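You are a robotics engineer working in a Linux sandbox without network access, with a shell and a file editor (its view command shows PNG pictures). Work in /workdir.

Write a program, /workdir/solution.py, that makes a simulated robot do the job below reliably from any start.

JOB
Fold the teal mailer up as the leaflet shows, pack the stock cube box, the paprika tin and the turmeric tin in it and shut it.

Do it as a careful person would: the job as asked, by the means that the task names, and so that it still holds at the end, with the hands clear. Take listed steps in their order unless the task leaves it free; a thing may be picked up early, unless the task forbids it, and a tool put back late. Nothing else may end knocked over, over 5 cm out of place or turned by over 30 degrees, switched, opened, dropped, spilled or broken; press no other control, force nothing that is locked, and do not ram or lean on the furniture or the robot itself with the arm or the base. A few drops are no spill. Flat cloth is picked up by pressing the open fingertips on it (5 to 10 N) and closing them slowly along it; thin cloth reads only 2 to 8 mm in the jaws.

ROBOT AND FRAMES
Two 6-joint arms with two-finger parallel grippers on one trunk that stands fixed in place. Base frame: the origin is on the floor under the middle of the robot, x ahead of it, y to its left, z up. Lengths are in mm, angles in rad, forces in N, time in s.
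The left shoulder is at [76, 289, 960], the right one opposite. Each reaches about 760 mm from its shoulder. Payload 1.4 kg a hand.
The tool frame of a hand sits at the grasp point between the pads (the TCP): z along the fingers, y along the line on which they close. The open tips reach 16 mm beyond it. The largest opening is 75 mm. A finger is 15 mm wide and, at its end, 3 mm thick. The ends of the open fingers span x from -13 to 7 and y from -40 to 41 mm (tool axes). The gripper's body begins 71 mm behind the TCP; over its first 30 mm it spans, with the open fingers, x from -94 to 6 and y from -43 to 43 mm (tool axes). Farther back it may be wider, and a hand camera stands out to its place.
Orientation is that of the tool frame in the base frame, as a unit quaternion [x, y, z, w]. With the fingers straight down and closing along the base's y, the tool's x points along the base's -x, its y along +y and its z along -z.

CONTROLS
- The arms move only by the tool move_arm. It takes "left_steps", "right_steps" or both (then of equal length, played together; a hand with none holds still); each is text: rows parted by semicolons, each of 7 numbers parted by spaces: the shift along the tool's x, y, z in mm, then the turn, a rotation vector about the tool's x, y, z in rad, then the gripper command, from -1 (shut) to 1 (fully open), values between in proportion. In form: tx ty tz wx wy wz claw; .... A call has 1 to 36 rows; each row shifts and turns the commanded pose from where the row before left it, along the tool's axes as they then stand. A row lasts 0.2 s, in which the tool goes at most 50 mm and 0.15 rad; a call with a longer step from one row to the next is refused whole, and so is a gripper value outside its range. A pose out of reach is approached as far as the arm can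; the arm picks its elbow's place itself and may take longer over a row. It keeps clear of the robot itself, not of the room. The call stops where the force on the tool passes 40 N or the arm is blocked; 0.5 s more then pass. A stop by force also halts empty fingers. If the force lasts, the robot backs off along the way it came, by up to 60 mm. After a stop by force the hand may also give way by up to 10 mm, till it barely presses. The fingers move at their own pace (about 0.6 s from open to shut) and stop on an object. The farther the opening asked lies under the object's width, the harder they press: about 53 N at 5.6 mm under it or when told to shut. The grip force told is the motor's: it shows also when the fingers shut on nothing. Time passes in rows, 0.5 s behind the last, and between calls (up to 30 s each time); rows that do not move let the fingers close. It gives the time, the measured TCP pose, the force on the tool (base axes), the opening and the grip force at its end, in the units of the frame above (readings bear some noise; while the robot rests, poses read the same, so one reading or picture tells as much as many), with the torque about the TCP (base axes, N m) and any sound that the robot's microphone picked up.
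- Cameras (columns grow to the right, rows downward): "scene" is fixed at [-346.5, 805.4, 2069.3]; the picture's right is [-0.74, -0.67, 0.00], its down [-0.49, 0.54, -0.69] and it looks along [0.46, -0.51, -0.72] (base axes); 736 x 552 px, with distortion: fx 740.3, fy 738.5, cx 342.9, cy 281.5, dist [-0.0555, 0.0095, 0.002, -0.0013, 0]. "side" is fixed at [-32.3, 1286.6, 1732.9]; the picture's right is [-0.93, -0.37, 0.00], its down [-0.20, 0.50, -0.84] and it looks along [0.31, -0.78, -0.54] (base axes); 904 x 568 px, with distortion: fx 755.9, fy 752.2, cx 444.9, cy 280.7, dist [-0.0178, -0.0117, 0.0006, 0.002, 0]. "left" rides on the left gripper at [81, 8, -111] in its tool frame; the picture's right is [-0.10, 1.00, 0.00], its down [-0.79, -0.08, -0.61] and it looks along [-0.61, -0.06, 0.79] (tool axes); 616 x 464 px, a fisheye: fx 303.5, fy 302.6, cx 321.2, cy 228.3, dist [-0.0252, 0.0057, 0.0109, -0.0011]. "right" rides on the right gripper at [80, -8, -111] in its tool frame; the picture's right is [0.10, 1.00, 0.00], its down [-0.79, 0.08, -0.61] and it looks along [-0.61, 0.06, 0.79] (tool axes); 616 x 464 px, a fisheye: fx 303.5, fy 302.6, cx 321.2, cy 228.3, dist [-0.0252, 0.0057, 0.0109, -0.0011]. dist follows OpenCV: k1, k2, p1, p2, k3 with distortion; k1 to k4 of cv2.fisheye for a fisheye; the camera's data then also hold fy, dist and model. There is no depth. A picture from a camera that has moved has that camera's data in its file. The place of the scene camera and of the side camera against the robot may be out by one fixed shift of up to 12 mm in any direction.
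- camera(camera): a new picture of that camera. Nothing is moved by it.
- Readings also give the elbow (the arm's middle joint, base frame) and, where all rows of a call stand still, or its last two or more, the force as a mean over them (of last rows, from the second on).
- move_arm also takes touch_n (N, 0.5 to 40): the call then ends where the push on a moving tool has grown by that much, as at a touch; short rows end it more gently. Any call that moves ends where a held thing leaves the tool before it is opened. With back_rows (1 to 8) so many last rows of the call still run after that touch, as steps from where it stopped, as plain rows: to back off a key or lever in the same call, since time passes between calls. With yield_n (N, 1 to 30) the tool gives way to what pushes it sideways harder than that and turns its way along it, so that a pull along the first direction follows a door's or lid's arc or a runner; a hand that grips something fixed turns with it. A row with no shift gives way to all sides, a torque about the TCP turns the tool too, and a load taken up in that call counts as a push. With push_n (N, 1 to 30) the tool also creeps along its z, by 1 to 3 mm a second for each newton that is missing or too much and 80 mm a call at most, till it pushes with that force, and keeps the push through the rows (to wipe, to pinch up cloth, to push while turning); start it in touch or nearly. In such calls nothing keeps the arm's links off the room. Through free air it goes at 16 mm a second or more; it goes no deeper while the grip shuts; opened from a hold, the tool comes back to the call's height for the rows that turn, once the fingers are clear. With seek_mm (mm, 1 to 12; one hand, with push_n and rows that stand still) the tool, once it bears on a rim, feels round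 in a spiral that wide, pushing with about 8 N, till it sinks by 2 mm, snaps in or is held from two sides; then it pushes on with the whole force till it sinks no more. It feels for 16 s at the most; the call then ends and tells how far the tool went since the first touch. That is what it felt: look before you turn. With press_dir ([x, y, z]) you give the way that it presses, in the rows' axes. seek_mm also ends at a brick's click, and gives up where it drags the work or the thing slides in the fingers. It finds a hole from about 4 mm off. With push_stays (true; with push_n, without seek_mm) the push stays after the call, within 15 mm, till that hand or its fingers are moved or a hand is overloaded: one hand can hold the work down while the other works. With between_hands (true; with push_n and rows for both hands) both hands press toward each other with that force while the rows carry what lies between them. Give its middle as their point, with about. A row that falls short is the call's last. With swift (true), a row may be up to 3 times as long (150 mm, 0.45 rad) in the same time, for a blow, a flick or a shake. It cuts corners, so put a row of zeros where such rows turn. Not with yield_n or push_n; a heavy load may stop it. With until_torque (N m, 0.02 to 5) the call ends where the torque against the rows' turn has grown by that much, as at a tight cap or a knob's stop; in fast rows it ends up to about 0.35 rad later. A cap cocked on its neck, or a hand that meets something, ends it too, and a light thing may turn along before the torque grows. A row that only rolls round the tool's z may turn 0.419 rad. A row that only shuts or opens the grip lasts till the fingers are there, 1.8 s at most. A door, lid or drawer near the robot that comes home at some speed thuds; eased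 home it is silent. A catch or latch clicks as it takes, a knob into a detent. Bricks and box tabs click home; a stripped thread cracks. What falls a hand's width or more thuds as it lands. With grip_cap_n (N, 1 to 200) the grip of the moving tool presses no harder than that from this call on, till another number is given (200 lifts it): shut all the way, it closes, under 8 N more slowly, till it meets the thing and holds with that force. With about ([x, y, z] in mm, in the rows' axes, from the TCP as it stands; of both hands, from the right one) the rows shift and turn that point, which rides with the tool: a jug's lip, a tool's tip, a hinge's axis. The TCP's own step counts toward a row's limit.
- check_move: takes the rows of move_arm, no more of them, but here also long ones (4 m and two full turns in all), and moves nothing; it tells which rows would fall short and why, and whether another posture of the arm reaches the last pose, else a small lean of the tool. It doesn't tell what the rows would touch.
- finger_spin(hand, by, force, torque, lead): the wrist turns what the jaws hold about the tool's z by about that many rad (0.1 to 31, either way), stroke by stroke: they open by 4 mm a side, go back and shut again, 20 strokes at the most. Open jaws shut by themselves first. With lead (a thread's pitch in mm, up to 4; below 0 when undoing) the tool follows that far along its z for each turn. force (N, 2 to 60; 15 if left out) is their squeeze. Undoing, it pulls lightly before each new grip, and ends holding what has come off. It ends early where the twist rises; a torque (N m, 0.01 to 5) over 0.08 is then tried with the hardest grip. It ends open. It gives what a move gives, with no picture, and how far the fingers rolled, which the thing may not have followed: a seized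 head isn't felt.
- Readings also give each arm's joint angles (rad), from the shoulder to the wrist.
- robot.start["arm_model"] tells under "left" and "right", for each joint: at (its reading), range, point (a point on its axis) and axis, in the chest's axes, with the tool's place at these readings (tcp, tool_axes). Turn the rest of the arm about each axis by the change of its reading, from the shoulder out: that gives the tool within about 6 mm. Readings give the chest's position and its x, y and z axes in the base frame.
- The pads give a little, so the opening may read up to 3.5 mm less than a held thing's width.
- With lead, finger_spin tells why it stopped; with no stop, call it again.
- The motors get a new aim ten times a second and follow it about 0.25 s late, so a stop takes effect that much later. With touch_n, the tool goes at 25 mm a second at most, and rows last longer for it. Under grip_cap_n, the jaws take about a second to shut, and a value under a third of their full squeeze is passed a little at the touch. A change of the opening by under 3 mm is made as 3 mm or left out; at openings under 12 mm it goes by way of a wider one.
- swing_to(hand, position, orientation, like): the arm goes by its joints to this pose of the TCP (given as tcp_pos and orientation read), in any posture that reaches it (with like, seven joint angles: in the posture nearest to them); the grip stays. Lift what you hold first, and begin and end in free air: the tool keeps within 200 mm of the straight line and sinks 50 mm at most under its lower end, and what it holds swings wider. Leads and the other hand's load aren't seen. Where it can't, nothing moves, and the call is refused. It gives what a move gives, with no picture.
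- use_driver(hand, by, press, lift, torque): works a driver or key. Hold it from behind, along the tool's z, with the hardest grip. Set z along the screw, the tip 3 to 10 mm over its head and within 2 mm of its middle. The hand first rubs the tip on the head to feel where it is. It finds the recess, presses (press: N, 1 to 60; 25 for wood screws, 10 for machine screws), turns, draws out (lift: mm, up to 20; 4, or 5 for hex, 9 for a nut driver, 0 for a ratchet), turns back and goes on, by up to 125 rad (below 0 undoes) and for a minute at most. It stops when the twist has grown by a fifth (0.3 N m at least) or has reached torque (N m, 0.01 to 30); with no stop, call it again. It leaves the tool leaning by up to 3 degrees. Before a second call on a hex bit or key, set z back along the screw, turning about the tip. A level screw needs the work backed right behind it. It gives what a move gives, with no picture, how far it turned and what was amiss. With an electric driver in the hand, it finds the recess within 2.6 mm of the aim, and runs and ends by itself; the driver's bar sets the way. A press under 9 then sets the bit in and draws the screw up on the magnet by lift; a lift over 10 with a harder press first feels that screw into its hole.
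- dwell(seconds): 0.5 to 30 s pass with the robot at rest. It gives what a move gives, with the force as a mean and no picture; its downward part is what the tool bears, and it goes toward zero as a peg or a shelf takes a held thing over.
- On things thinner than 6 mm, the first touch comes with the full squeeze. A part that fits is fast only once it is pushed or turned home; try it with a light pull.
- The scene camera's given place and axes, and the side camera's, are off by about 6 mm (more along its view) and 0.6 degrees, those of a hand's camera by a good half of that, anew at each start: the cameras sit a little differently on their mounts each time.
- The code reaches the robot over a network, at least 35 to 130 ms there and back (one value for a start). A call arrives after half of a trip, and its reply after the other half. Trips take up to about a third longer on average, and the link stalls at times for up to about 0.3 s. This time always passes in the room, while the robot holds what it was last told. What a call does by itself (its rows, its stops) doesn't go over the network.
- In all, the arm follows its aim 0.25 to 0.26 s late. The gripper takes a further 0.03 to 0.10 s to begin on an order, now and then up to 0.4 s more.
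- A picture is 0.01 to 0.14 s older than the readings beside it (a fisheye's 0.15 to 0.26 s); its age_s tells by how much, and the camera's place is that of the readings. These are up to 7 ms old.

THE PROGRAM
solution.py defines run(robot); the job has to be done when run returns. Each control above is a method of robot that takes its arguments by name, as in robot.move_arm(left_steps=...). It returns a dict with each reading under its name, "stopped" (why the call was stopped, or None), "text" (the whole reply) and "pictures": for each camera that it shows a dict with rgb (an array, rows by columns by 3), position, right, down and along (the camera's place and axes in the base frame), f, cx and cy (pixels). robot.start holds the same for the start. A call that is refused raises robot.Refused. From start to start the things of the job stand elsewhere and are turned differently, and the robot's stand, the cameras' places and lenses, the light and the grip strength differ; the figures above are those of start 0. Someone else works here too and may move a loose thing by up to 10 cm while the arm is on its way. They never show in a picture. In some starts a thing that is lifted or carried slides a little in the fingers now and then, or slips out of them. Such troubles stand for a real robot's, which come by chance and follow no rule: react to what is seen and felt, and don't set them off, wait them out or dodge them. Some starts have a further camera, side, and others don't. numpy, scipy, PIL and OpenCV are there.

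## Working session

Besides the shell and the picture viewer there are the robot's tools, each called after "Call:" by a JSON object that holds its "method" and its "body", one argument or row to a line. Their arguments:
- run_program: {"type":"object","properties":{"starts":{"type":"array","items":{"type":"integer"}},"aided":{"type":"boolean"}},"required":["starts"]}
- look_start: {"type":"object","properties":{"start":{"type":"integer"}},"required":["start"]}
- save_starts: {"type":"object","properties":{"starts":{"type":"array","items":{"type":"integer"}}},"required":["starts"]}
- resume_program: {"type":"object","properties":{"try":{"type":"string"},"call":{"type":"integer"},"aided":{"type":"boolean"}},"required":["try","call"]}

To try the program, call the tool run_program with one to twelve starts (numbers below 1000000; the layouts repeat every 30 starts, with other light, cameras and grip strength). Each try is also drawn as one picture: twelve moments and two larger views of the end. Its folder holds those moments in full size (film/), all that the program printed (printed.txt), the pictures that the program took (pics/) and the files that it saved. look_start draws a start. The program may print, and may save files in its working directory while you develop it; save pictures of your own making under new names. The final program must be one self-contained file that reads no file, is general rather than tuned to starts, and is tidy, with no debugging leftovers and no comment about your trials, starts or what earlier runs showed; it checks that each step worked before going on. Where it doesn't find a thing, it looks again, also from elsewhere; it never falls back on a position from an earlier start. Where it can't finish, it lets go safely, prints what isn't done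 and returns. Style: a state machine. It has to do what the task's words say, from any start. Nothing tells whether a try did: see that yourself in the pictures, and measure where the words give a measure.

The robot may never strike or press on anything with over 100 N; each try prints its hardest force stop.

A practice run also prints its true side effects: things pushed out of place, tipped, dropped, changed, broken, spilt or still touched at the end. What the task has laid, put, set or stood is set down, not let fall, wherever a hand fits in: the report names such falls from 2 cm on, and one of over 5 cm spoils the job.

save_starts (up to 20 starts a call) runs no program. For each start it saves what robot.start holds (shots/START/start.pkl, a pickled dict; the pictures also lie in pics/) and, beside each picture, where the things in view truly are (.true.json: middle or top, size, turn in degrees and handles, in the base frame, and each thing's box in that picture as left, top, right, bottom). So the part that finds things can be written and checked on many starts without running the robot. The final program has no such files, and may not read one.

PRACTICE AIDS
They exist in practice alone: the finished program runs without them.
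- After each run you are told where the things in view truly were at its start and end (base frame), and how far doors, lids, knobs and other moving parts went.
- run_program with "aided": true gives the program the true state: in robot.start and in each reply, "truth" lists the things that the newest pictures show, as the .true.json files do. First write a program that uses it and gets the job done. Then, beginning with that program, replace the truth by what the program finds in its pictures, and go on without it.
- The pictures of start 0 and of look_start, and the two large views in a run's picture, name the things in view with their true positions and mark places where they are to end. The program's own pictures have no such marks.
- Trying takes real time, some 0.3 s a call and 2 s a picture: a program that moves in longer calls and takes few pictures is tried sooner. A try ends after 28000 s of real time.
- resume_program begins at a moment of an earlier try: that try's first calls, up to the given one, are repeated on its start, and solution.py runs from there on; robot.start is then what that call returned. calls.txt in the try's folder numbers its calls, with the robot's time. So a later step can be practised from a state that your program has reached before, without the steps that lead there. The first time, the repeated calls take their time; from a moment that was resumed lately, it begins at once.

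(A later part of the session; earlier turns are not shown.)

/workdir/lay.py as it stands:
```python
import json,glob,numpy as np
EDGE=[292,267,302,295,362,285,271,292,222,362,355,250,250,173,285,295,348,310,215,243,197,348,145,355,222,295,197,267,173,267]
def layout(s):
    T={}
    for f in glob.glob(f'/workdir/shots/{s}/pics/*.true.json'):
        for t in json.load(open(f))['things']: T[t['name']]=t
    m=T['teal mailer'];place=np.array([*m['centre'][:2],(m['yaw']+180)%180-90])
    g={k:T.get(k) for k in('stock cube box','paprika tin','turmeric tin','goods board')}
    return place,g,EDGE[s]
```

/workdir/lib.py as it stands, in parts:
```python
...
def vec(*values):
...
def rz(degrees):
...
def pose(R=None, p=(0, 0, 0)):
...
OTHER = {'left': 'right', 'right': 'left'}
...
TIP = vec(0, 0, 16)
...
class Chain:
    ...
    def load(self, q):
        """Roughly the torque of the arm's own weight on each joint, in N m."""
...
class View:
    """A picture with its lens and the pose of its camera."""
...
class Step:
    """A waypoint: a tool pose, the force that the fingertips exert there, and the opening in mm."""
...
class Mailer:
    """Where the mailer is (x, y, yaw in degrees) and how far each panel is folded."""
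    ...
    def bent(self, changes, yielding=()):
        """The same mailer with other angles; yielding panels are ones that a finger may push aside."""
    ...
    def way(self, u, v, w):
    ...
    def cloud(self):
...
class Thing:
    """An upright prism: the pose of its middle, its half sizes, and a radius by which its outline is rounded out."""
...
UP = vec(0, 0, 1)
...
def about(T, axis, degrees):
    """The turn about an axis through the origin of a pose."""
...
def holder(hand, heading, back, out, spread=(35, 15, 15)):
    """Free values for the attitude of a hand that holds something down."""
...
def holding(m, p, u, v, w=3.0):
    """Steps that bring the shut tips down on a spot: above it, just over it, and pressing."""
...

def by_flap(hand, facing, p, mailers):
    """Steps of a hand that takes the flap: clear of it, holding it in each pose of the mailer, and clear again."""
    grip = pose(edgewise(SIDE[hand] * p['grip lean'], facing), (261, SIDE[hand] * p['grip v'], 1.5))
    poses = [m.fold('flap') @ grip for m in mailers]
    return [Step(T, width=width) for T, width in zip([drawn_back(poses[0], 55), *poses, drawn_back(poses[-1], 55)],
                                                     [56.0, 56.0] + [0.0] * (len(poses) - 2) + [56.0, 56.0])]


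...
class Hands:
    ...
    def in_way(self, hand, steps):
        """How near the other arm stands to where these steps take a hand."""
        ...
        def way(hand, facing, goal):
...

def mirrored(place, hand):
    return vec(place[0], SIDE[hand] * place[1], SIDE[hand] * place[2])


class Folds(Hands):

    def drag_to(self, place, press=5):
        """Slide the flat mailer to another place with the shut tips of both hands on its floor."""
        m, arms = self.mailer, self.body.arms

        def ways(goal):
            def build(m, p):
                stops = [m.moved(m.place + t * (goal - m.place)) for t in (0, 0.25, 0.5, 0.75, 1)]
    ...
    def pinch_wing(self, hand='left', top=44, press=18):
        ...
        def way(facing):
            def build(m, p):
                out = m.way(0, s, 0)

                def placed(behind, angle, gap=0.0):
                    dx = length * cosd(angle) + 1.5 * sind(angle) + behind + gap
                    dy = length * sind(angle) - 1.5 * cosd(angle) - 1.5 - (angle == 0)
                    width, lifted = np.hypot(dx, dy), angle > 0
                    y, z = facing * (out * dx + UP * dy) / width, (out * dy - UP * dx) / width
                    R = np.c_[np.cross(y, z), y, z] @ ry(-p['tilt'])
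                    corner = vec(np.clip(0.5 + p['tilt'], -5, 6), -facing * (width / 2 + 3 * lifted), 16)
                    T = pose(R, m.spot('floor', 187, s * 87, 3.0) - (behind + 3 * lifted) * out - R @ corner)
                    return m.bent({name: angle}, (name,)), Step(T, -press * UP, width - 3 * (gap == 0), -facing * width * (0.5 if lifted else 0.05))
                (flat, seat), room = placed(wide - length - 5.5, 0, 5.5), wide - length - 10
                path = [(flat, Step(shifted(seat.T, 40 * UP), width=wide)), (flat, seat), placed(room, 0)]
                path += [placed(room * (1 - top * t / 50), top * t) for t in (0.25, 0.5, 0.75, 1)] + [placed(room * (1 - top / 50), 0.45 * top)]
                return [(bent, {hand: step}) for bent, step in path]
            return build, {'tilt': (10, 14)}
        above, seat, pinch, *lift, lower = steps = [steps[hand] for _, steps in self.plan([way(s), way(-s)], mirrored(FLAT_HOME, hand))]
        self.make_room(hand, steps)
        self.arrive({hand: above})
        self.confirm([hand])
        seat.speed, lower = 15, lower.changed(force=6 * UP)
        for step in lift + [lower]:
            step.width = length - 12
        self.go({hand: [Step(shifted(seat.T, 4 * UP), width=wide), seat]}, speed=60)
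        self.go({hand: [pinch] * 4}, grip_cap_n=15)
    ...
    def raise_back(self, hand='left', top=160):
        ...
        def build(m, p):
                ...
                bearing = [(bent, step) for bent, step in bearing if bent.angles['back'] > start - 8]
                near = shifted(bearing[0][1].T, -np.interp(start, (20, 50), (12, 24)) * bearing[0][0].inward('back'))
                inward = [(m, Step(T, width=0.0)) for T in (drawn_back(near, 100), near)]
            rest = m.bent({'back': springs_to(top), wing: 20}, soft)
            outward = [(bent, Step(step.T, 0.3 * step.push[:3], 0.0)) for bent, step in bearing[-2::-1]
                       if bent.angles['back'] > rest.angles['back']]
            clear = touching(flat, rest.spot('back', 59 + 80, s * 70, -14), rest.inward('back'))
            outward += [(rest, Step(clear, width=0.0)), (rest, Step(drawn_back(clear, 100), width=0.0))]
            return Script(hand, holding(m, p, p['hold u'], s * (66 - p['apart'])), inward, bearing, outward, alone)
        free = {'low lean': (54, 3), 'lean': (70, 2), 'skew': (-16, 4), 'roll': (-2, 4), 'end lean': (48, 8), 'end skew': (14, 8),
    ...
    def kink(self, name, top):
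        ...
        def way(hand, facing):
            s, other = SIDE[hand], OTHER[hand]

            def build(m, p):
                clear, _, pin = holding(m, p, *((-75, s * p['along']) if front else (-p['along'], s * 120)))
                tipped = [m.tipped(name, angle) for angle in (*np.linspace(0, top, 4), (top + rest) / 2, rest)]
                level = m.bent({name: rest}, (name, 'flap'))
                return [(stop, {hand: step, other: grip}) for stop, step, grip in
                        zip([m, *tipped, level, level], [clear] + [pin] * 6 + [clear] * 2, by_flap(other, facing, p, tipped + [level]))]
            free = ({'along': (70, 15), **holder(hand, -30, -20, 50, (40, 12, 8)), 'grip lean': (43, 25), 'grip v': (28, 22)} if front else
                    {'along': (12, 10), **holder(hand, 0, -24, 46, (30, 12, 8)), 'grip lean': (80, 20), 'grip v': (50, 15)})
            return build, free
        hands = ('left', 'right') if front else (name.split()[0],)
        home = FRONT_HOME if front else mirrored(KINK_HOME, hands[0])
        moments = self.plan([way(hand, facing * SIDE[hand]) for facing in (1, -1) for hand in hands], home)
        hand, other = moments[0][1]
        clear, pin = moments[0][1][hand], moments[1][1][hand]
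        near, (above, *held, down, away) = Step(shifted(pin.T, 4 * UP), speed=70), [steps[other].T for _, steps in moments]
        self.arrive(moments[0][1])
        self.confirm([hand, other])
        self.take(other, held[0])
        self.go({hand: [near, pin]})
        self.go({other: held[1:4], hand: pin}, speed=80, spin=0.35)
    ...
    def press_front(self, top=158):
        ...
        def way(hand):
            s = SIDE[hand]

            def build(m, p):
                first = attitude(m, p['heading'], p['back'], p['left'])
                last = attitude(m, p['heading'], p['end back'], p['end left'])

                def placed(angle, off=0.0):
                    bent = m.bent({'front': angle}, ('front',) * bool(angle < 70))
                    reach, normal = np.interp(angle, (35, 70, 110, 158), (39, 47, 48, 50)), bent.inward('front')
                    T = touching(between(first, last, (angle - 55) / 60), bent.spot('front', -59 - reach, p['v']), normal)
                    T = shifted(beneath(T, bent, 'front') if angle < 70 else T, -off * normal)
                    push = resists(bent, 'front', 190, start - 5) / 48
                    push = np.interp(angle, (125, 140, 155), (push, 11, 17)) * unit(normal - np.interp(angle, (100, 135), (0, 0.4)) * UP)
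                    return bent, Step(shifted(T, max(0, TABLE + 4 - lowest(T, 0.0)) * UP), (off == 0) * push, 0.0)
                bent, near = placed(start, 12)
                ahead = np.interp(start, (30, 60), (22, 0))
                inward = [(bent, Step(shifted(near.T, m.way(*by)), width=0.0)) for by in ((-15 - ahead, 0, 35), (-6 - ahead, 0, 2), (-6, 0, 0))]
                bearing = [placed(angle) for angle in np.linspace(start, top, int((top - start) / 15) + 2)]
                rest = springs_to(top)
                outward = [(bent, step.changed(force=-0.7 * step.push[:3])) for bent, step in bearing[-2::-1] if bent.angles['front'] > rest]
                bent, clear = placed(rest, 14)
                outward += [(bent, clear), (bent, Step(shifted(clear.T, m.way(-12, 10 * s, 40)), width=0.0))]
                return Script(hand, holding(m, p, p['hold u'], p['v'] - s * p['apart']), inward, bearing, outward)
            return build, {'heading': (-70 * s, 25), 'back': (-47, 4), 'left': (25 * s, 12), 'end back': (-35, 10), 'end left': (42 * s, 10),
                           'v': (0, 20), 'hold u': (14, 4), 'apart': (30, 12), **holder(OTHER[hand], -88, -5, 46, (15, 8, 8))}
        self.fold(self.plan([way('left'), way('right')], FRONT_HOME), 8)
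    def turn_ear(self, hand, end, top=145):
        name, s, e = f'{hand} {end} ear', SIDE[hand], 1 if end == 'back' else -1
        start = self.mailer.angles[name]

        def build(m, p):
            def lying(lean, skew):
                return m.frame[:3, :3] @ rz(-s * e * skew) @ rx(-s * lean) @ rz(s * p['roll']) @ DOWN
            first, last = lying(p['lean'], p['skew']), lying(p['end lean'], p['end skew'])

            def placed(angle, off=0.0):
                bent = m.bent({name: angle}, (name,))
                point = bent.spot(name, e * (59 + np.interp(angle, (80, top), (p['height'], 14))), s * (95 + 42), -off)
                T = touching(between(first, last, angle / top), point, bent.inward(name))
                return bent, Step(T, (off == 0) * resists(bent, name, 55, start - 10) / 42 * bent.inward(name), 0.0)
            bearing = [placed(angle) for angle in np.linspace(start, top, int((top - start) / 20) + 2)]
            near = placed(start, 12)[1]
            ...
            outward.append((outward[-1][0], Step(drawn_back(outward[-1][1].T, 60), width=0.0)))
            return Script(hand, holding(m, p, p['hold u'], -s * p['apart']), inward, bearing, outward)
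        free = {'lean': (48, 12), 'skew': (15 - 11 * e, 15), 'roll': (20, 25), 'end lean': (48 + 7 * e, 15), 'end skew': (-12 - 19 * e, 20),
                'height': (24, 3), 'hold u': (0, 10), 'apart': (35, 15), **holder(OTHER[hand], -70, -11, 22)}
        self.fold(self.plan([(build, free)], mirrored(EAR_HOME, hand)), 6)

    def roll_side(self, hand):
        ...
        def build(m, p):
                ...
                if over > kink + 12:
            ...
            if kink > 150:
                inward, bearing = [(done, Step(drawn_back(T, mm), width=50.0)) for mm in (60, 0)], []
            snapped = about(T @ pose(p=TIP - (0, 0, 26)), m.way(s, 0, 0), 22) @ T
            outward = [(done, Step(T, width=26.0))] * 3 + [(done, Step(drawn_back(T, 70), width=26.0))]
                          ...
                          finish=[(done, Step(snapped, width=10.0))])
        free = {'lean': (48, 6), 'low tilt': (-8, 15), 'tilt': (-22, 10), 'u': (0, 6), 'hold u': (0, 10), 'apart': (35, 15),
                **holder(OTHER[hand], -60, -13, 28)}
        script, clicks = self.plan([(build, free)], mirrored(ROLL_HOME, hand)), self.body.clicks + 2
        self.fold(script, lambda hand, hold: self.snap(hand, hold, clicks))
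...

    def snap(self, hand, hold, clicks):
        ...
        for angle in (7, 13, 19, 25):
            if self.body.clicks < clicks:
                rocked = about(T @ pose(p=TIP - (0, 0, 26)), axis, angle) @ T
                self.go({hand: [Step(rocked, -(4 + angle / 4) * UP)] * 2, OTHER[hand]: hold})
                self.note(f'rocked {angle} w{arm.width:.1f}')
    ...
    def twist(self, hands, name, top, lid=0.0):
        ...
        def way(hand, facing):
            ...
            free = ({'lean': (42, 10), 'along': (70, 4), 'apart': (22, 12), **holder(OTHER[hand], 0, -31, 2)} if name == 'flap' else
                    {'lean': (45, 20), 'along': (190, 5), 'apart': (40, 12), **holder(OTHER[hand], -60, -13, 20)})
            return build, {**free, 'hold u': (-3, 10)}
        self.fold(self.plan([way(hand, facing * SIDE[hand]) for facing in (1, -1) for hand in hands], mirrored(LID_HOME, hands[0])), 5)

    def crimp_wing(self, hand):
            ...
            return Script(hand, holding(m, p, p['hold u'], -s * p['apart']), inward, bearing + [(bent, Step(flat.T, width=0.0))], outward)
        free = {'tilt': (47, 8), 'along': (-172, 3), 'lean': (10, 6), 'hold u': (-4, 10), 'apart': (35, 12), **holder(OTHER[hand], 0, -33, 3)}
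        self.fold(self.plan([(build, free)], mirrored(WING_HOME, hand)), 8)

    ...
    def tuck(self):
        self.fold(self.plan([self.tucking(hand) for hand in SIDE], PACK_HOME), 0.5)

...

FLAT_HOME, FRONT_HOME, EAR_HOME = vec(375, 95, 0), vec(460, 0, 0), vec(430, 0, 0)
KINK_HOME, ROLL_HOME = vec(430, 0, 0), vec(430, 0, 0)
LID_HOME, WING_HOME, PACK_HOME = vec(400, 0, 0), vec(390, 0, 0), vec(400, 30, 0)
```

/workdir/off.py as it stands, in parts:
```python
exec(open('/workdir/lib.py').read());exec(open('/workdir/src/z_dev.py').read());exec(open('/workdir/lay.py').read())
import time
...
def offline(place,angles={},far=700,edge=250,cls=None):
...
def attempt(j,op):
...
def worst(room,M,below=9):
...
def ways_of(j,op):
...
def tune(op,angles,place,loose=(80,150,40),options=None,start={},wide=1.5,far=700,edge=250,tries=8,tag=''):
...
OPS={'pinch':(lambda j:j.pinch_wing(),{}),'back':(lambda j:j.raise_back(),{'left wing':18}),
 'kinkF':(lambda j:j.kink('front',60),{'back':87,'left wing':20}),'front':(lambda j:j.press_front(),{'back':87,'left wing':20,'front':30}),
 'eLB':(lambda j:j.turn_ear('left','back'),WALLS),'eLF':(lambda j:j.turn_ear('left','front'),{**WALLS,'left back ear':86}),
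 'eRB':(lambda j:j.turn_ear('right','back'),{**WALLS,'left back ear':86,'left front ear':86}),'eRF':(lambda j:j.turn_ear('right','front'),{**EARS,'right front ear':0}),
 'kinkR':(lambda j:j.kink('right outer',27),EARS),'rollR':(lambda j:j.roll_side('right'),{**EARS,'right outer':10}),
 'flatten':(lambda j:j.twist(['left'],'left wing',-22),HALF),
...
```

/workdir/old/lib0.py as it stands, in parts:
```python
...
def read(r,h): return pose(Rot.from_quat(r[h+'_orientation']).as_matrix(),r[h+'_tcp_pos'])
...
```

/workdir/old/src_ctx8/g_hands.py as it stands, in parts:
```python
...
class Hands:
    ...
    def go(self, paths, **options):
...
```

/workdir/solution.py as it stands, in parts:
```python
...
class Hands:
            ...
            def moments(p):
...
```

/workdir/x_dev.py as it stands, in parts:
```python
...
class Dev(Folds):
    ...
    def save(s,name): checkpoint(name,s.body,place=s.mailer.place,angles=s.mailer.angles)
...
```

```bash
cd /workdir; python3 - <<'E'
s=open('src/h_folds.py').read()
def rep(a,b,n=1):
    global s
    assert s.count(a)>=1,a
    s=s.replace(a,b)
rep("{'tilt': (10, 14)}","{'tilt': (18, 14)}")
rep("{'along': (70, 15), **holder(hand, -30, -20, 50, (40, 12, 8)), 'grip lean': (43, 25), 'grip v': (28, 22)}","{'along': (70, 10), **holder(hand, 10, -34, 42, (45, 12, 8)), 'grip lean': (43, 25), 'grip v': (28, 15)}")
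rep("'grip lean': (80, 20), 'grip v': (50, 15)}","'grip lean': (70, 20), 'grip v': (50, 10)}")
rep("'v': (0, 20), 'hold u': (14, 4), 'apart': (30, 12), **holder(OTHER[hand], -88, -5, 46, (15, 8, 8))}","'v': (0, 25), 'hold u': (15, 5), 'apart': (42, 12), **holder(OTHER[hand], -90, -5, 41, (20, 8, 8))}")
rep("{'heading': (-70 * s, 25), 'back': (-47, 4), 'left': (25 * s, 12), 'end back': (-35, 10)","{'heading': (-70 * s, 30), 'back': (-47, 4), 'left': (23 * s, 12), 'end back': (-34, 10)")
rep("'skew': (15 - 11 * e, 15), 'roll': (20, 25), 'end lean': (48 + 7 * e, 15), 'end skew': (-12 - 19 * e, 20),","'skew': (15 - 12 * e, 15), 'roll': (22, 25), 'end lean': (47 + 4 * e, 15), 'end skew': (-10 - 28 * e, 20),")
rep("**holder(OTHER[hand], -70, -11, 22)}","**holder(OTHER[hand], -82, -9, 22)}")
rep("m.way(s, 0, 0), 22) @ T","m.way(s, 0, 0), 13) @ T")
rep("""'tilt': (-22, 10), 'u': (0, 6), 'hold u': (0, 10), 'apart': (35, 15),
                **holder(OTHER[hand], -60, -13, 28)}""","""'tilt': (-27, 10), 'u': (0, 6), 'hold u': (-3, 12), 'apart': (38, 15),
                **holder(OTHER[hand], -70, -14, 32)}""")
rep("{'lean': (45, 20), 'along': (190, 5), 'apart': (40, 12), **holder(OTHER[hand], -60, -13, 20)}","{'lean': (36, 20), 'along': (188, 5), 'apart': (32, 12), **holder(OTHER[hand], -80, -11, 22)}")
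rep("'apart': (35, 12), **holder(OTHER[hand], 0, -33, 3)}","'apart': (30, 12), **holder(OTHER[hand], 0, -34, 2)}")
rep("holding(m, p, p['hold u'], -s * p['apart'])","on_floor(m, p, -s * p['apart'])")
rep("holding(m, p, p['hold u'], s * (66 - p['apart']))","on_floor(m, p, s * (66 - p['apart']))")
rep("holding(m, p, p['hold u'], p['v'] - s * p['apart'])","on_floor(m, p, p['v'] - s * p['apart'])")
rep("""            if self.body.clicks < clicks:
                rocked = about(T @ pose(p=TIP - (0, 0, 26)), axis, angle) @ T
                self.go({hand: [Step(rocked, -(4 + angle / 4) * UP)] * 2, OTHER[hand]: hold})""","""            rocked = Step(about(T @ pose(p=TIP - (0, 0, 26)), axis, angle) @ T, -(4 + angle / 4) * UP, 0.0)
            if self.body.clicks < clicks and self.in_way(hand, [rocked]) > -10:
                self.go({hand: [rocked] * 2, OTHER[hand]: hold})""")
open('src/h_folds.py','w').write(s)
s=open('src/g_hands.py').read()
rep('''def by_flap(''','''def on_floor(m, p, v):
    return holding(m, p, np.clip(p['hold u'], -42, 42), np.clip(v, -76, 76))


def by_flap(''')
open('src/g_hands.py','w').write(s)
E
cat src/[a-y]_*.py > lib.py
cat > /tmp/t1.py <<'E'
import sys
exec(open('/workdir/off.py').read())
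op,A=OPS['rollL']
S=({},{'hold heading':0,'hold left':-5,'hold back':-30,'hold u':15,'apart':65,'tilt':-25},{'hold heading':90,'hold left':-30,'hold back':-15,'hold u':-10,'apart':45},{'hold heading':45,'hold left':-20,'hold back':-15,'hold u':0,'apart':45})
for st in S[int(sys.argv[1])::2]:
    j=tune(op,A,(420,0,0),start=st,tag='rollL',wide=1)
print({k:(v['centre'],v.get('yaw'),v['size']) for k,v in layout(4)[1].items() if v})
E
export OMP_NUM_THREADS=1; time (python3 /tmp/t1.py 0 > /tmp/o0 & python3 /tmp/t1.py 1 > /tmp/o1; wait); cat /tmp/o0 /tmp/o1
```

```text
rollL way0 cost 7.4 m0.5 8s lean=47 low tilt=-16 tilt=-32 u=-2 hold u=-5 apart=42 hold heading=68 hold back=-11 hold left=-25 x=377 y=-43 yaw=-32 | r:card=4@1 arms=1@21
rollL way0 cost 8.3 m0.3 7s lean=48 low tilt=-8 tilt=-30 u=-1 hold u=-11 apart=47 hold heading=71 hold back=-13 hold left=-24 x=434 y=19 yaw=-13 | r:card=4@1 arms=0@21
{'stock cube box': ([631.0, -65.0, 762.0], -79.0, [68.0, 36.0, 20.0]), 'paprika tin': ([548.0, -81.0, 762.0], -79.0, [44.0, 44.0, 20.0]), 'turmeric tin': ([464.0, -98.0, 762.0], -79.0, [44.0, 44.0, 20.0])}
rollL way0 cost 19.5 m0.5 9s lean=49 low tilt=-3 tilt=-33 u=1 hold u=2 apart=64 hold heading=-7 hold back=-26 hold left=-3 x=431 y=-60 yaw=8 | r:card=1@1 arms=4@21
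rollL way0 cost 3.8 m0.2 10s lean=49 low tilt=-12 tilt=-28 u=-5 hold u=2 apart=50 hold heading=88 hold back=-7 hold left=-24 x=408 y=-15 yaw=-24 | l:joint=6@0 l:card=9@17 r:card=8@1 arms=0@21
{'stock cube box': ([631.0, -65.0, 762.0], -79.0, [68.0, 36.0, 20.0]), 'paprika tin': ([548.0, -81.0, 762.0], -79.0, [44.0, 44.0, 20.0]), 'turmeric tin': ([464.0, -98.0, 762.0], -79.0, [44.0, 44.0, 20.0])}
real	0m19.323s
user	0m31.856s
sys	0m2.514s
```

```bash
cd /workdir; python3 - <<'E'
s=open('src/h_folds.py').read()
s=s.replace("""'hold u': (-3, 12), 'apart': (38, 15),
                **holder(OTHER[hand], -70, -14, 32)}""","""'hold u': (-3, 12), 'apart': (44, 15),
                **holder(OTHER[hand], -78, -12, 27)}""")
a=s.index('FLAT_HOME, FRONT_HOME, EAR_HOME')
s=s[:a]+"""FLAT_HOME, HOME = vec(390, 80, 0), vec(425, 60, 0)
"""
for n in ('mirrored(EAR_HOME, hand)','mirrored(ROLL_HOME, hand)','mirrored(LID_HOME, hands[0])','mirrored(WING_HOME, hand)','PACK_HOME','FRONT_HOME if front else mirrored(KINK_HOME, hands[0])','FRONT_HOME'):
    s=s.replace(n,'HOME')
s=s.replace("        home = HOME\n","").replace("for hand in hands], home)","for hand in hands], HOME)").replace("mirrored(FLAT_HOME, hand)","FLAT_HOME")
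a=s.index('def mirrored');b=s.index('class Folds')
s=s[:a]+s[b:]
open('src/h_folds.py','w').write(s)
E
grep -n HOME src/h_folds.py | cut -c1-150
cat src/[a-y]_*.py > lib.py
cat >> off.py <<'E'
def furnished(s):
    place,g,edge=layout(s);j=offline(place,{},0,edge);j.room.far=max(j.mailer.cloud[:,0].max()+10,650)
    c=g['paprika tin'];yaw=g['stock cube box']['yaw']
    j.room.things=[Thing(pose(rz(yaw),(*c['centre'][:2],746)),(60,135,6)),Thing(pose(rz(yaw),g['stock cube box']['centre']),(34,18,10))]+[Thing(pose(None,g[k]['centre']),(0,0,10),22) for k in('paprika tin','turmeric tin')]
    return j
class Seq(Off):
    def note(s,t): s.log.append(t)
def sequence(s,names=None):
    j=furnished(s);j.__class__=Seq;out=[f'L{s} e{j.room.edge} f{j.room.far:.0f} {np.round(j.mailer.place)}'];t0=time.time()
    for n in names or OPS:
        op,A=OPS[n];j.mailer=Mailer(j.mailer.place).bent(A);j.may_move=True
        for k in range(3):
            j.log=[];r=attempt(j,op);c=j.log[0].split()[1:3]
            if isinstance(r,str):
                out.append(f'{n}:{float(c[0]):.0f}'+('' if float(c[0])<9 else '('+worst(j.room,j.moments,2)+')')+('' if r=='ok' else '!'));break
            j.log=[];rr=attempt(j,lambda j:(j.drag_to if not A or n=='back' else j.carry_to)(r))
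            if rr=='ok': j.mailer=Mailer(j.moments[-1][0].place).bent(A)
            out.append(f'[{n}:{float(c[0]):.0f}>{np.round(j.mailer.place).astype(int)}'.replace('  ',' ')+f' c{float(j.log[-1].split()[1]):.0f}'+'*'*(len(j.log)-1)+('' if rr=='ok' else '!')+']');j.may_move=k<1
    print(' '.join(out),f'{time.time()-t0:.0f}s',flush=True)
E
cat > /tmp/t2.py <<'E'
import sys
exec(open('/workdir/off.py').read())
for s in map(int,sys.argv[1:]): sequence(s)
E
export OMP_NUM_THREADS=1; time (python3 /tmp/t2.py 0 2 4 > /tmp/o0 2>&1 & python3 /tmp/t2.py 1 3 5 > /tmp/o1 2>&1; wait); cat /tmp/o0 /tmp/o1
```

```text
67:        above, seat, pinch, *lift, lower = steps = [steps[hand] for _, steps in self.plan([way(s), way(-s)], FLAT_HOME)]
126:        self.fold(self.plan([(build, free)], FLAT_HOME), 8)
145:        moments = self.plan([way(hand, facing * SIDE[hand]) for facing in (1, -1) for hand in hands], HOME)
193:        self.fold(self.plan([way('left'), way('right')], HOME), 8)
217:        self.fold(self.plan([(build, free)], HOME), 6)
261:        script, clicks = self.plan([(build, free)], HOME), self.body.clicks + 2
304:        self.fold(self.plan([way(hand, facing * SIDE[hand]) for facing in (1, -1) for hand in hands], HOME), 5)
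324:        self.fold(self.plan([(build, free)], HOME), 8)
348:        self.fold(self.plan([self.tucking(hand) for hand in SIDE], HOME), 0.5)
366:FLAT_HOME, HOME = vec(390, 80, 0), vec(425, 60, 0)
L0 e292 f733 [433. 108. -13.] pinch:0 [back:230>[390 80  0] c0] back:0 kinkF:4 [front:96>[451 60 -11] c0] front:4 eLB:2 eLF:1 eRB:2 eRF:2 [kinkR:799>[425 60  0] c1] kinkR:0 rollR:1 flatten:5 kinkL:0 rollL:12() flap:0 wingR:2 wingL:5 tuck:2 lid:0 25s
L2 e302 f739 [439. 197.  10.] pinch:0 back:2 kinkF:4 front:5 eLB:1 eLF:1 eRB:1 eRF:2 kinkR:1 rollR:8 flatten:8 [kinkL:418>[415 60 -5] c0] kinkL:0 rollL:10() flap:0 [wingR:26>[403 61  2] c0] wingR:1 wingL:4 tuck:2 lid:0 24s
L4 e362 f799 [502. 274.  -5.] pinch:2 [back:2442>[390 118  2] c12] [back:32>[420 192 10] c18] back:0 [kinkF:32>[433 196 14] c0] kinkF:1 front:5 eLB:1 eLF:1 eRB:3 eRF:2 kinkR:0 rollR:9(r:things=-5@1) flatten:8 [kinkL:313>[414 86 -15] c1] kinkL:0 rollL:4 flap:0 [wingR:724>[426 78  0] c0] wingR:5 wingL:3 tuck:5 lid:0 56s
L1 e267 f707 [408. 227.  -9.] pinch:0 [back:339>[385 90 -1] c0] back:0 kinkF:6 [front:116>[437 84 -21] c0] front:4 eLB:6 eLF:0 eRB:3 eRF:3 [kinkR:3830>[395 41 -7] c0] kinkR:0 rollR:7 flatten:4 kinkL:0 [rollL:10>[411 65 -10] c0] rollL:5 flap:1 [wingR:178>[414 41  0] c0] wingR:1 wingL:5 tuck:1 lid:0 35s
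L3 e295 f746 [451. 131. -23.] pinch:1 [back:1534>[390 80  0] c0] back:0 kinkF:4 [front:96>[446 90 -13] c0] front:3 eLB:4 eLF:1 eRB:2 eRF:2 [kinkR:1490>[416 77  1] c1] kinkR:0 rollR:4 flatten:5 kinkL:0 rollL:10() flap:0 wingR:4 wingL:6 tuck:5 lid:0 28s
L5 e285 f722 [444. 105. -37.] pinch:2 [back:3897>[390 80  0] c0] back:0 kinkF:4 [front:96>[451 60 -11] c0] front:4 eLB:2 eLF:1 eRB:2 eRF:2 [kinkR:799>[425 60  0] c1] kinkR:0 rollR:1 flatten:5 kinkL:0 rollL:12() flap:0 wingR:2 wingL:5 tuck:2 lid:0 28s
real	1m44.730s
user	3m15.065s
sys	0m1.039s
```

```bash
cd /workdir; cp lib.py /tmp/lib_grid.py; cat > /tmp/t3.py <<'E'
import sys
exec(open('/workdir/off.py').read().replace('/workdir/lib.py','/tmp/lib_grid.py'))
names='back kinkF front kinkR rollR flatten kinkL rollL wingR wingL tuck'.split();R={}
for pl in list(product((400,420,440),(20,70,120,170),(-24,-12,0,12)))[int(sys.argv[1])::2]:
    row=[]
    for n in names:
        op,A=OPS[n];j=offline(pl,A);best=1e9
        for build,free in ways_of(j,op):
            best=min(best,j.room.best(lambda p:build(j.mailer,p),free,tries=1)[0])
            if best<5: break
        row.append(best)
    print(pl,' '.join(f'{min(v,999):4.0f}' for v in row),flush=True)
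E
export OMP_NUM_THREADS=1; (python3 /tmp/t3.py 0 > /tmp/g0 2>&1 &) ; (python3 /tmp/t3.py 1 > /tmp/g1 2>&1 &); sleep 240; echo "back kinkF front kinkR rollR flatten kinkL rollL wingR wingL tuck"; sort /tmp/g0 /tmp/g1
```

```text
back kinkF front kinkR rollR flatten kinkL rollL wingR wingL tuck
(400, 120, -12)   86    3   34   76   11    2    0    9  965   23    6
(400, 120, -24)  501    0   41  999   11    3    0    4  999  184   40
(400, 120, 0)    0    4   52    1   11    5    0    6   63    5    3
(400, 120, 12)    0    6   24    0    3   10    2   22   13    7    9
(400, 170, -12)  176    3   24  196   11    2    0    6  999   43    7
(400, 170, -24)  775    0    6  999    6    4    0    2  999  249   45
(400, 170, 0)    4    2   58    5   10    5    1    9  349    6    3
(400, 170, 12)    0    4   27    0    7    6   87   15  103    3    6
(400, 20, -12)   10    5   19    2   11    4    0    4   61    7    5
(400, 20, -24)  294    0    5  999    8   33    0    6  999   88   70
(400, 20, 0)    0    3   48    0    5    6    0   13    1    4    2
(400, 20, 12)    0    5   16    0    0   11    1   23   24   14    2
(400, 70, -12)   24    3   14   16   10    2    0    8  336   13   14
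(400, 70, -24)  360    0    5  999    6    7    0    9  999  112  145
(400, 70, 0)    0    4   56    0    1    6    0   15    5    4    1
(400, 70, 12)    0    6   15    0    2   11    1   23   16   10    3
(420, 120, -12)  166    0    6  278   11    3    0    3  854   44  100
(420, 120, -24)  868    0    6  999    4   16    0    4  999  294  264
(420, 120, 0)    3    1   15    1   10    5    0   10   50    4    3
(420, 120, 12)    7    3    8    0    4   11  253   22   27    6   13
(420, 170, -12)  299    0   11  628   11    4    1    5  999   94   24
(420, 170, -24)  999    0    4  999    7   12    0    3  999  402  121
(420, 170, 0)   18    2   15   15   10    6    2    7  351   12    9
(420, 170, 12)    7    3    7    0   10    8  249   13  193    4   21
(420, 20, -12)   53    0    6   36   11    6    0    9   49   12   20
(420, 20, -24)  608    0    6  999   13  346    0    8  946  228  127
(420, 20, 0)    1    2   15    0    2    8    0   22    2    4    1
(420, 20, 12)    8    0    7    0    0   13    3   25   57   13    5
(420, 70, -12)   90    0    5   79   10    3    0    6  272   28   64
(420, 70, -24)  632    0    3  999    5   50    0    6  999  245  220
(420, 70, 0)    1    4   15    0    1    6    0   12    3    7    2
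(420, 70, 12)    7    1    8    0    1    5   13   18   33   10    5
(440, 120, -12)  462    0    5  999   10   11    0    7  767   79  203
(440, 120, -24)  999    0    4  999    3  134    0    3  999  582  268
(440, 120, 0)   96    2    5    2   10    8    1   11   50    8    5
(440, 120, 12)  173    3    4    0    4   11  414   22   57   10   39
(440, 170, -12)  660    0    5  999   11    8    1    6  999  193  137
(440, 170, -24)  999    0    4  999   19   57    0   13  999  686  310
(440, 170, 0)  133    1    5   50   10    3   80    8  411   22   10
(440, 170, 12)  173    3    4    0   10    8  465   12  291    9   78
(440, 20, -12)  313    0    3  409   10  121    0   12   39   28   39
(440, 20, -24)  999    0    4  999   11  999    0    9  814  328  283
(440, 20, 0)   84    1    5    0    3    8    0   22  795    6    3
(440, 20, 12)  174    1    6    0    1   13   45   24   77    9   81
(440, 70, -12)  363    0    3  499   10   13    0    9  234   46   58
(440, 70, -24)  999    0    4  999    5  415    0   11  999  375  242
(440, 70, 0)   86    1    5    0    8    7    0   13    7    6    4
(440, 70, 12)  173    1    5    0    2    8   31   19  102   11   17
```

```bash
cd /workdir; df -h . | tail -1; du -sh runs; ls runs/082_start11 runs/082_start11/pics | head -40; cat runs/082_start11/calls.txt | tail -5 | cut -c1-200; python3 -c "
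import json,glob
f=sorted(glob.glob('runs/082_start11/pics/*.json'))[0];print(f,open(f).read()[:900])"; cat rect.py top.py | head -40
```

```text
/dev/vda        252G  2.3G   79G   3% /
680M	runs
runs/082_start11:
calls.txt
ck_shut.pkl
ck_tuck.pkl
film
film.png
pics
printed.txt
solution.py

runs/082_start11/pics:
645_side.json
645_side.png
664_left.json
664_left.png
665_right.json
665_right.png
666_scene.json
666_scene.png
667_side.json
667_side.png
678_left.json
678_left.png
679_right.json
679_right.png
680_scene.json
680_scene.png
681_side.json
681_side.png
683_left.json
683_left.png
684_right.json
684_right.png
685_scene.json
685_scene.png
686_side.json
686_side.png
605 1155.7 s dwell
606 1155.8 s camera
607 1155.8 s camera
608 1155.9 s camera
609 1155.9 s camera
runs/082_start11/pics/645_side.json {"position": [341.0, 1248.8, 1883.7], "right": [-0.9953, -0.0964, 0.0], "down": [-0.0608, 0.628, -0.7758], "along": [0.0748, -0.7722, -0.6309], "f": 755.9, "cx": 444.9, "cy": 280.7, "fy": 752.2, "dist": [-0.0178, -0.0117, 0.0006, 0.002, 0], "model": "radial", "age_s": 0.064}
import sys,json,numpy as np,cv2
from PIL import Image
# crop the leaflet from several views
ims=[]
for s,c,box in [(1,'scene',(330,0,560,240)),(4,'scene',(0,100,250,440)),(3,'scene',(30,110,290,390))]:
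    im=Image.open(f'shots/{s}/pics/000_{c}.png').crop(box)
    ims.append(im.resize((im.width*3,im.height*3),Image.LANCZOS))
W=Image.new('RGB',(sum(i.width for i in ims),max(i.height for i in ims)))
x=0
for i in ims: W.paste(i,(x,0));x+=i.width
W.save('/tmp/a.png')
from lib import *
import pickle,json,glob
from PIL import Image,ImageDraw
tiles=[]
for s in range(30):
    st=pickle.load(open(f'shots/{s}/start.pkl','rb'));out=[]
    X,Y=np.meshgrid(np.arange(950,50,-3.5),np.arange(560,-480,-3.5),indexing='ij');P=np.stack([X,Y,X*0+741],-1);acc=[]
    for c in('scene','side'):
        v=View(st['pictures'][c]);px=v.project(P).astype(np.float32);acc.append(cv2.remap(v.rgb,px[...,0],px[...,1],cv2.INTER_LINEAR).astype(float))
    a=np.where((acc[0].mean(2)>acc[1].mean(2))[...,None],acc[0],acc[0])
    a=np.where((acc[0].mean(2)<55)[...,None],acc[1],acc[0])
    im=Image.fromarray(a.astype(np.uint8));d=ImageDraw.Draw(im)
    for x in(200,400,600,800): d.line([(0,(950-x)/3.5),(8,(950-x)/3.5)],fill='red')
    d.line([(560/3.5,245),(560/3.5,257)],fill='red');d.ellipse([(560-100)/3.5-2,550/3.5-2,(560-100)/3.5+2,550/3.5+2],fill='red');d.text((2,2),str(s),fill='yellow');tiles.append(im)
w,h=tiles[0].size;W=Image.new('RGB',(w*6,h*5))
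for k,t in enumerate(tiles): W.paste(t,(k%6*w,k//6*h))
W.save('/tmp/top.png');print(W.size)
names=set()
for f in glob.glob('shots/*/pics/*.true.json'): names|={t['name'] for t in json.load(open(f))['things']}
print([n for n in names if 'mailer' not in n])
```

```bash
cd /workdir; python3 top.py; ls shots | wc -l; ls shots/0/pics
```

```text
(1788, 1290)
['paprika tin', 'turmeric tin', 'stock cube box', 'goods board', 'blue lead', 'red lead']
30
000_left.json
000_left.png
000_left.true.json
000_right.json
000_right.png
000_right.true.json
000_scene.json
000_scene.png
000_scene.true.json
000_side.json
000_side.png
000_side.true.json
```

View /tmp/top.png

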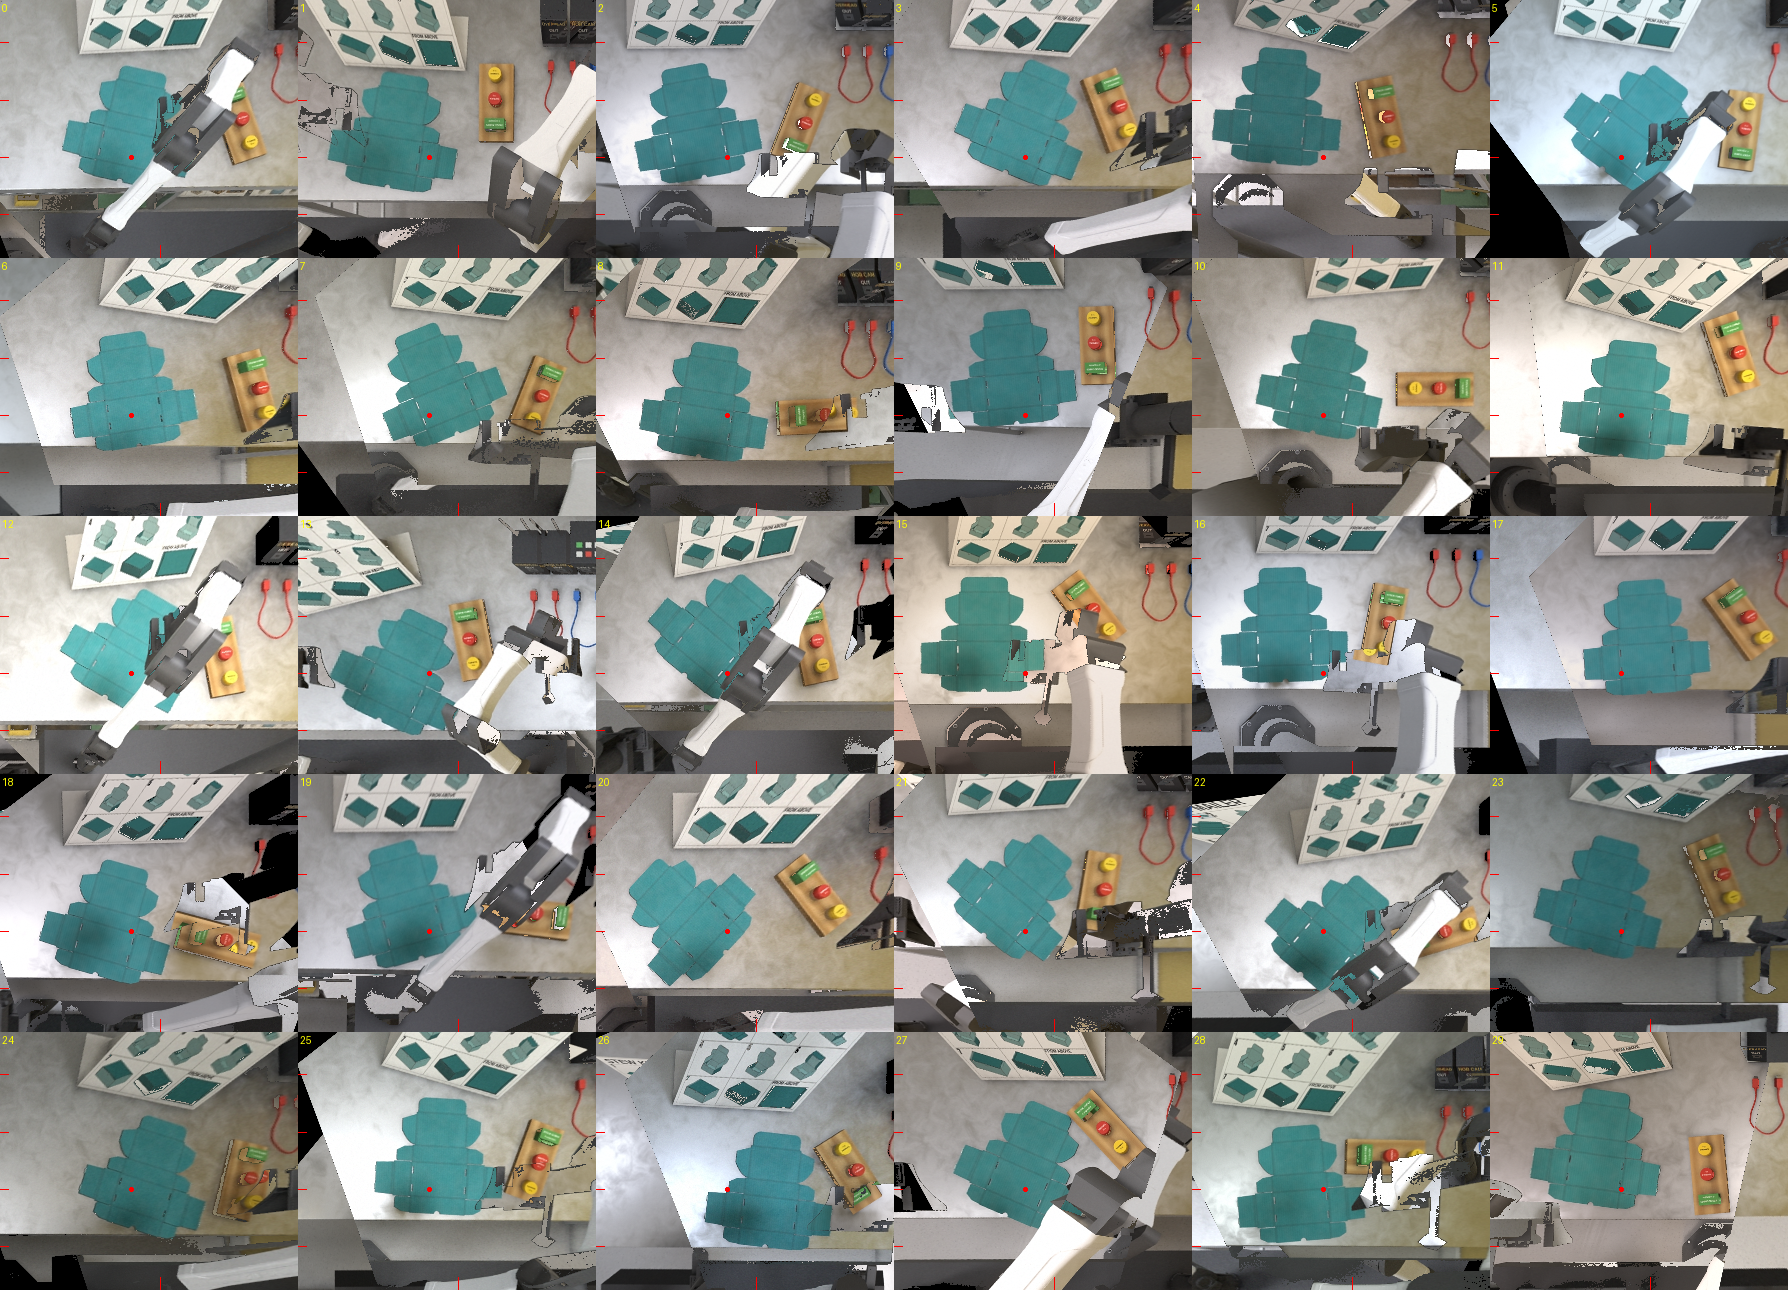

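```bash
cd /workdir; cat > /tmp/c.py <<'E'
exec(open('/workdir/lib.py').read());exec(open('/workdir/lay.py').read())
import pickle
from PIL import Image
D={};tiles=[]
for s in range(30):
    st=pickle.load(open(f'shots/{s}/start.pkl','rb'));pl,g,e=layout(s)
    for c in('scene','side','right'):
        if c not in st['pictures']: continue
        v=View(st['pictures'][c]);I=v.rgb.astype(float)
        for t in json.load(open(f'shots/{s}/pics/000_{c}.true.json'))['things']:
            n=t['name']
            if n in('paprika tin','turmeric tin','stock cube box','goods board','red lead','teal mailer'):
                b=[k for k in t if 'box' in k][0];l,tp,r,bt=map(int,t[b]);P=I[tp:bt,l:r].reshape(-1,3)
                if len(P)<50: continue
                R,G,B=P.T;L=P.mean(1)+10;F=np.c_[(R-np.maximum(G,B))/L,(np.minimum(R,G)-B)/L,(G-np.maximum(R,B))/L,(np.minimum(G,1.15*B)-R)/L]
                D.setdefault(n,[]).append(np.percentile(F,80,axis=0))
                if c=='right' and n!='teal mailer' and n!='red lead' and n!='goods board' and len(tiles)<40: tiles.append(Image.fromarray(v.rgb[max(0,tp-8):bt+8,max(0,l-8):r+8]).resize((120,120),Image.LANCZOS))
np.set_printoptions(precision=2,suppress=True)
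for n,a in D.items(): print(n,len(a),*np.percentile(a,[10,50,90],axis=0))
W=Image.new('RGB',(1200,480))
for k,t in enumerate(tiles): W.paste(t,(k%10*120,k//10*120))
W.save('/tmp/a.png')
E
python3 /tmp/c.py
```

```text
Traceback (most recent call last):
  File "/tmp/c.py", line 13, in <module>
    b=[k for k in t if 'box' in k][0];l,tp,r,bt=map(int,t[b]);P=I[tp:bt,l:r].reshape(-1,3)
      ~~~~~~~~~~~~~~~~~~~~~~~~~~~~^^^
IndexError: list index out of range
```

View /tmp/a.png

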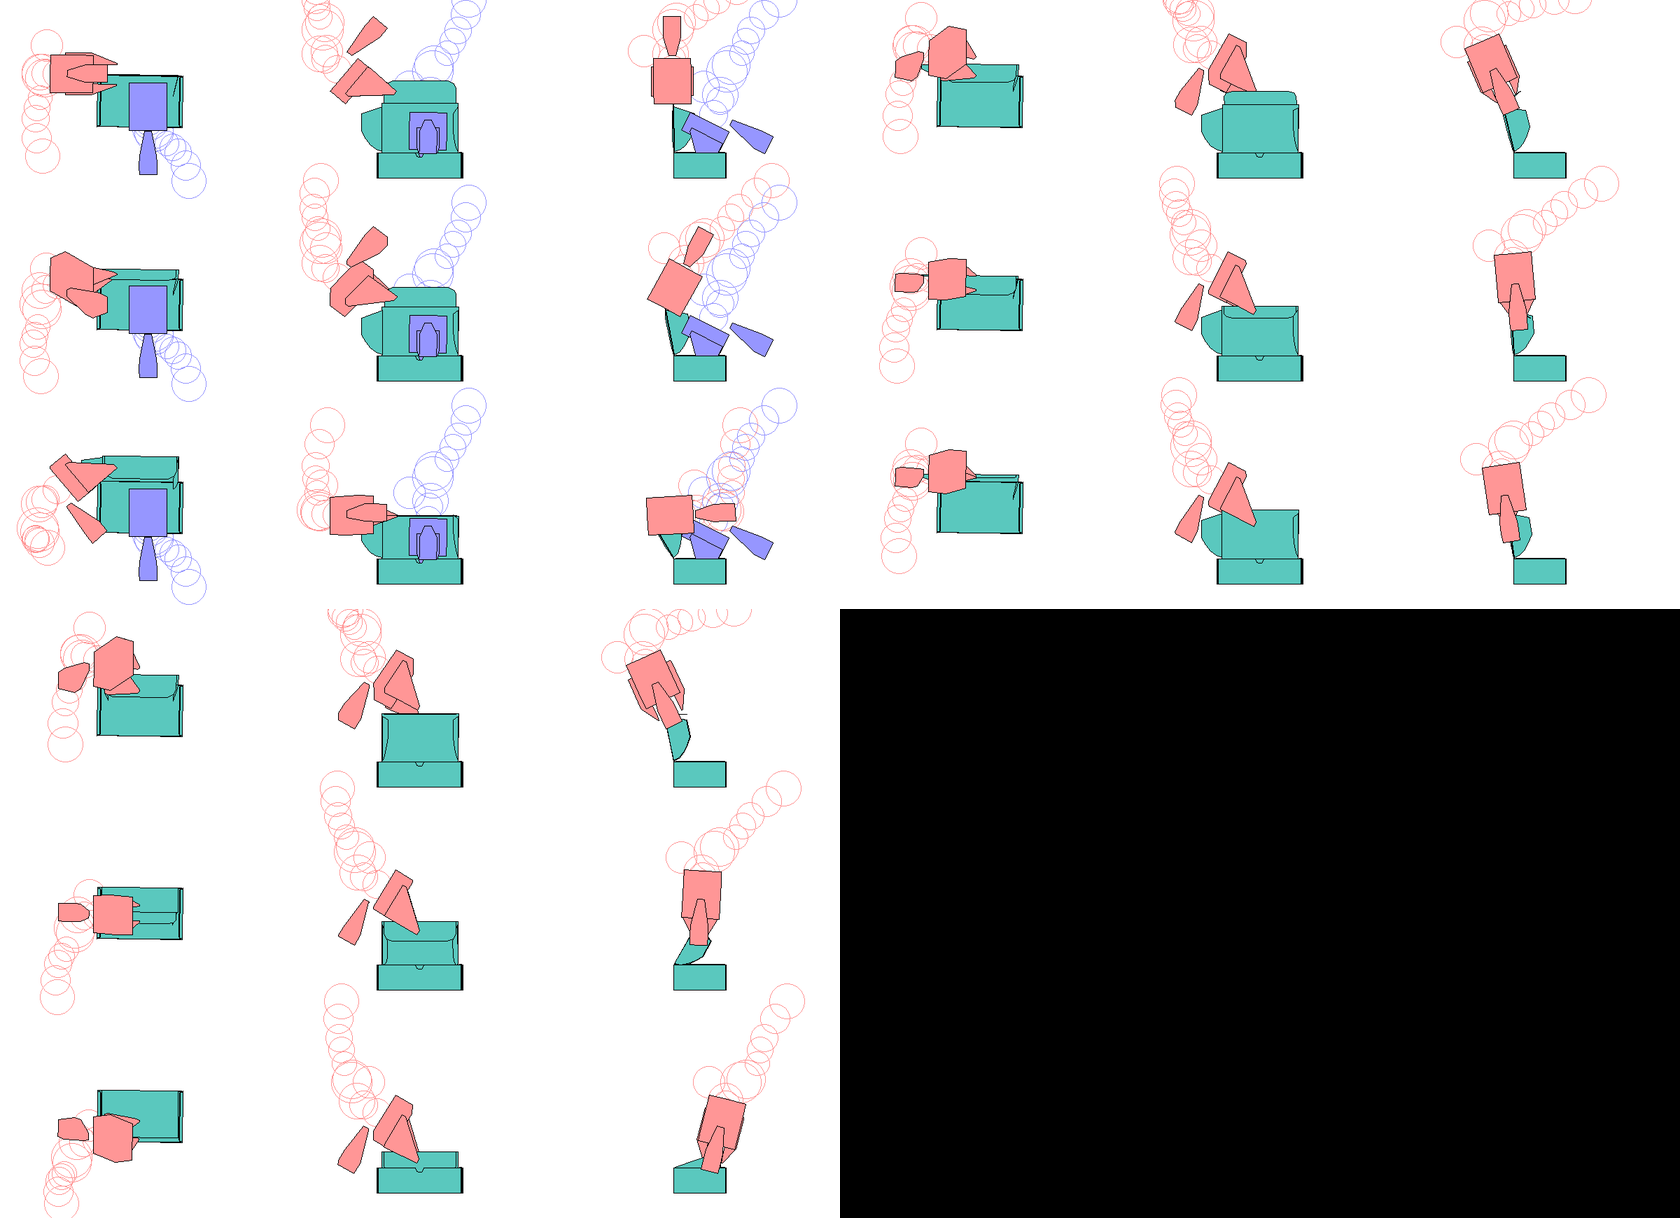

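```bash
cd /workdir; python3 -c "
import json
T=json.load(open('shots/0/pics/000_right.true.json'));print({k:v for k,v in T.items() if k!='things'});[print(t) for t in T['things'] if 'mailer' not in t['name']]"; sed -i "s/b=\[k for k in t if 'box' in k\]\[0\]/b=[k for k in t if isinstance(t[k],list) and len(t[k])==4][0]/" /tmp/c.py; python3 /tmp/c.py && cp /tmp/a.png /tmp/goods.png
```

```text
{'time_s': 0.0}
{'name': 'stock cube box', 'centre': [597.0, -249.0, 762.0], 'size': [68.0, 36.0, 20.0], 'yaw': -72.0, 'tilt': 0, 'foot_top_z': [752.0, 772.0]}
{'name': 'paprika tin', 'centre': [516.0, -275.0, 762.0], 'size': [44.0, 44.0, 20.0], 'yaw': -72.0, 'tilt': 0, 'foot_top_z': [752.0, 772.0]}
{'name': 'turmeric tin', 'centre': [435.0, -302.0, 762.0], 'size': [44.0, 44.0, 20.0], 'yaw': -72.0, 'tilt': 0, 'foot_top_z': [752.0, 772.0], 'box': [426, 237, 447, 259]}Traceback (most recent call last):
  File "/tmp/c.py", line 13, in <module>
    b=[k for k in t if isinstance(t[k],list) and len(t[k])==4][0];l,tp,r,bt=map(int,t[b]);P=I[tp:bt,l:r].reshape(-1,3)
      ~~~~~~~~~~~~~~~~~~~~~~~~~~~~~~~~~~~~~~~~~~~~~~~~~~~~~~~~^^^
IndexError: list index out of range
```

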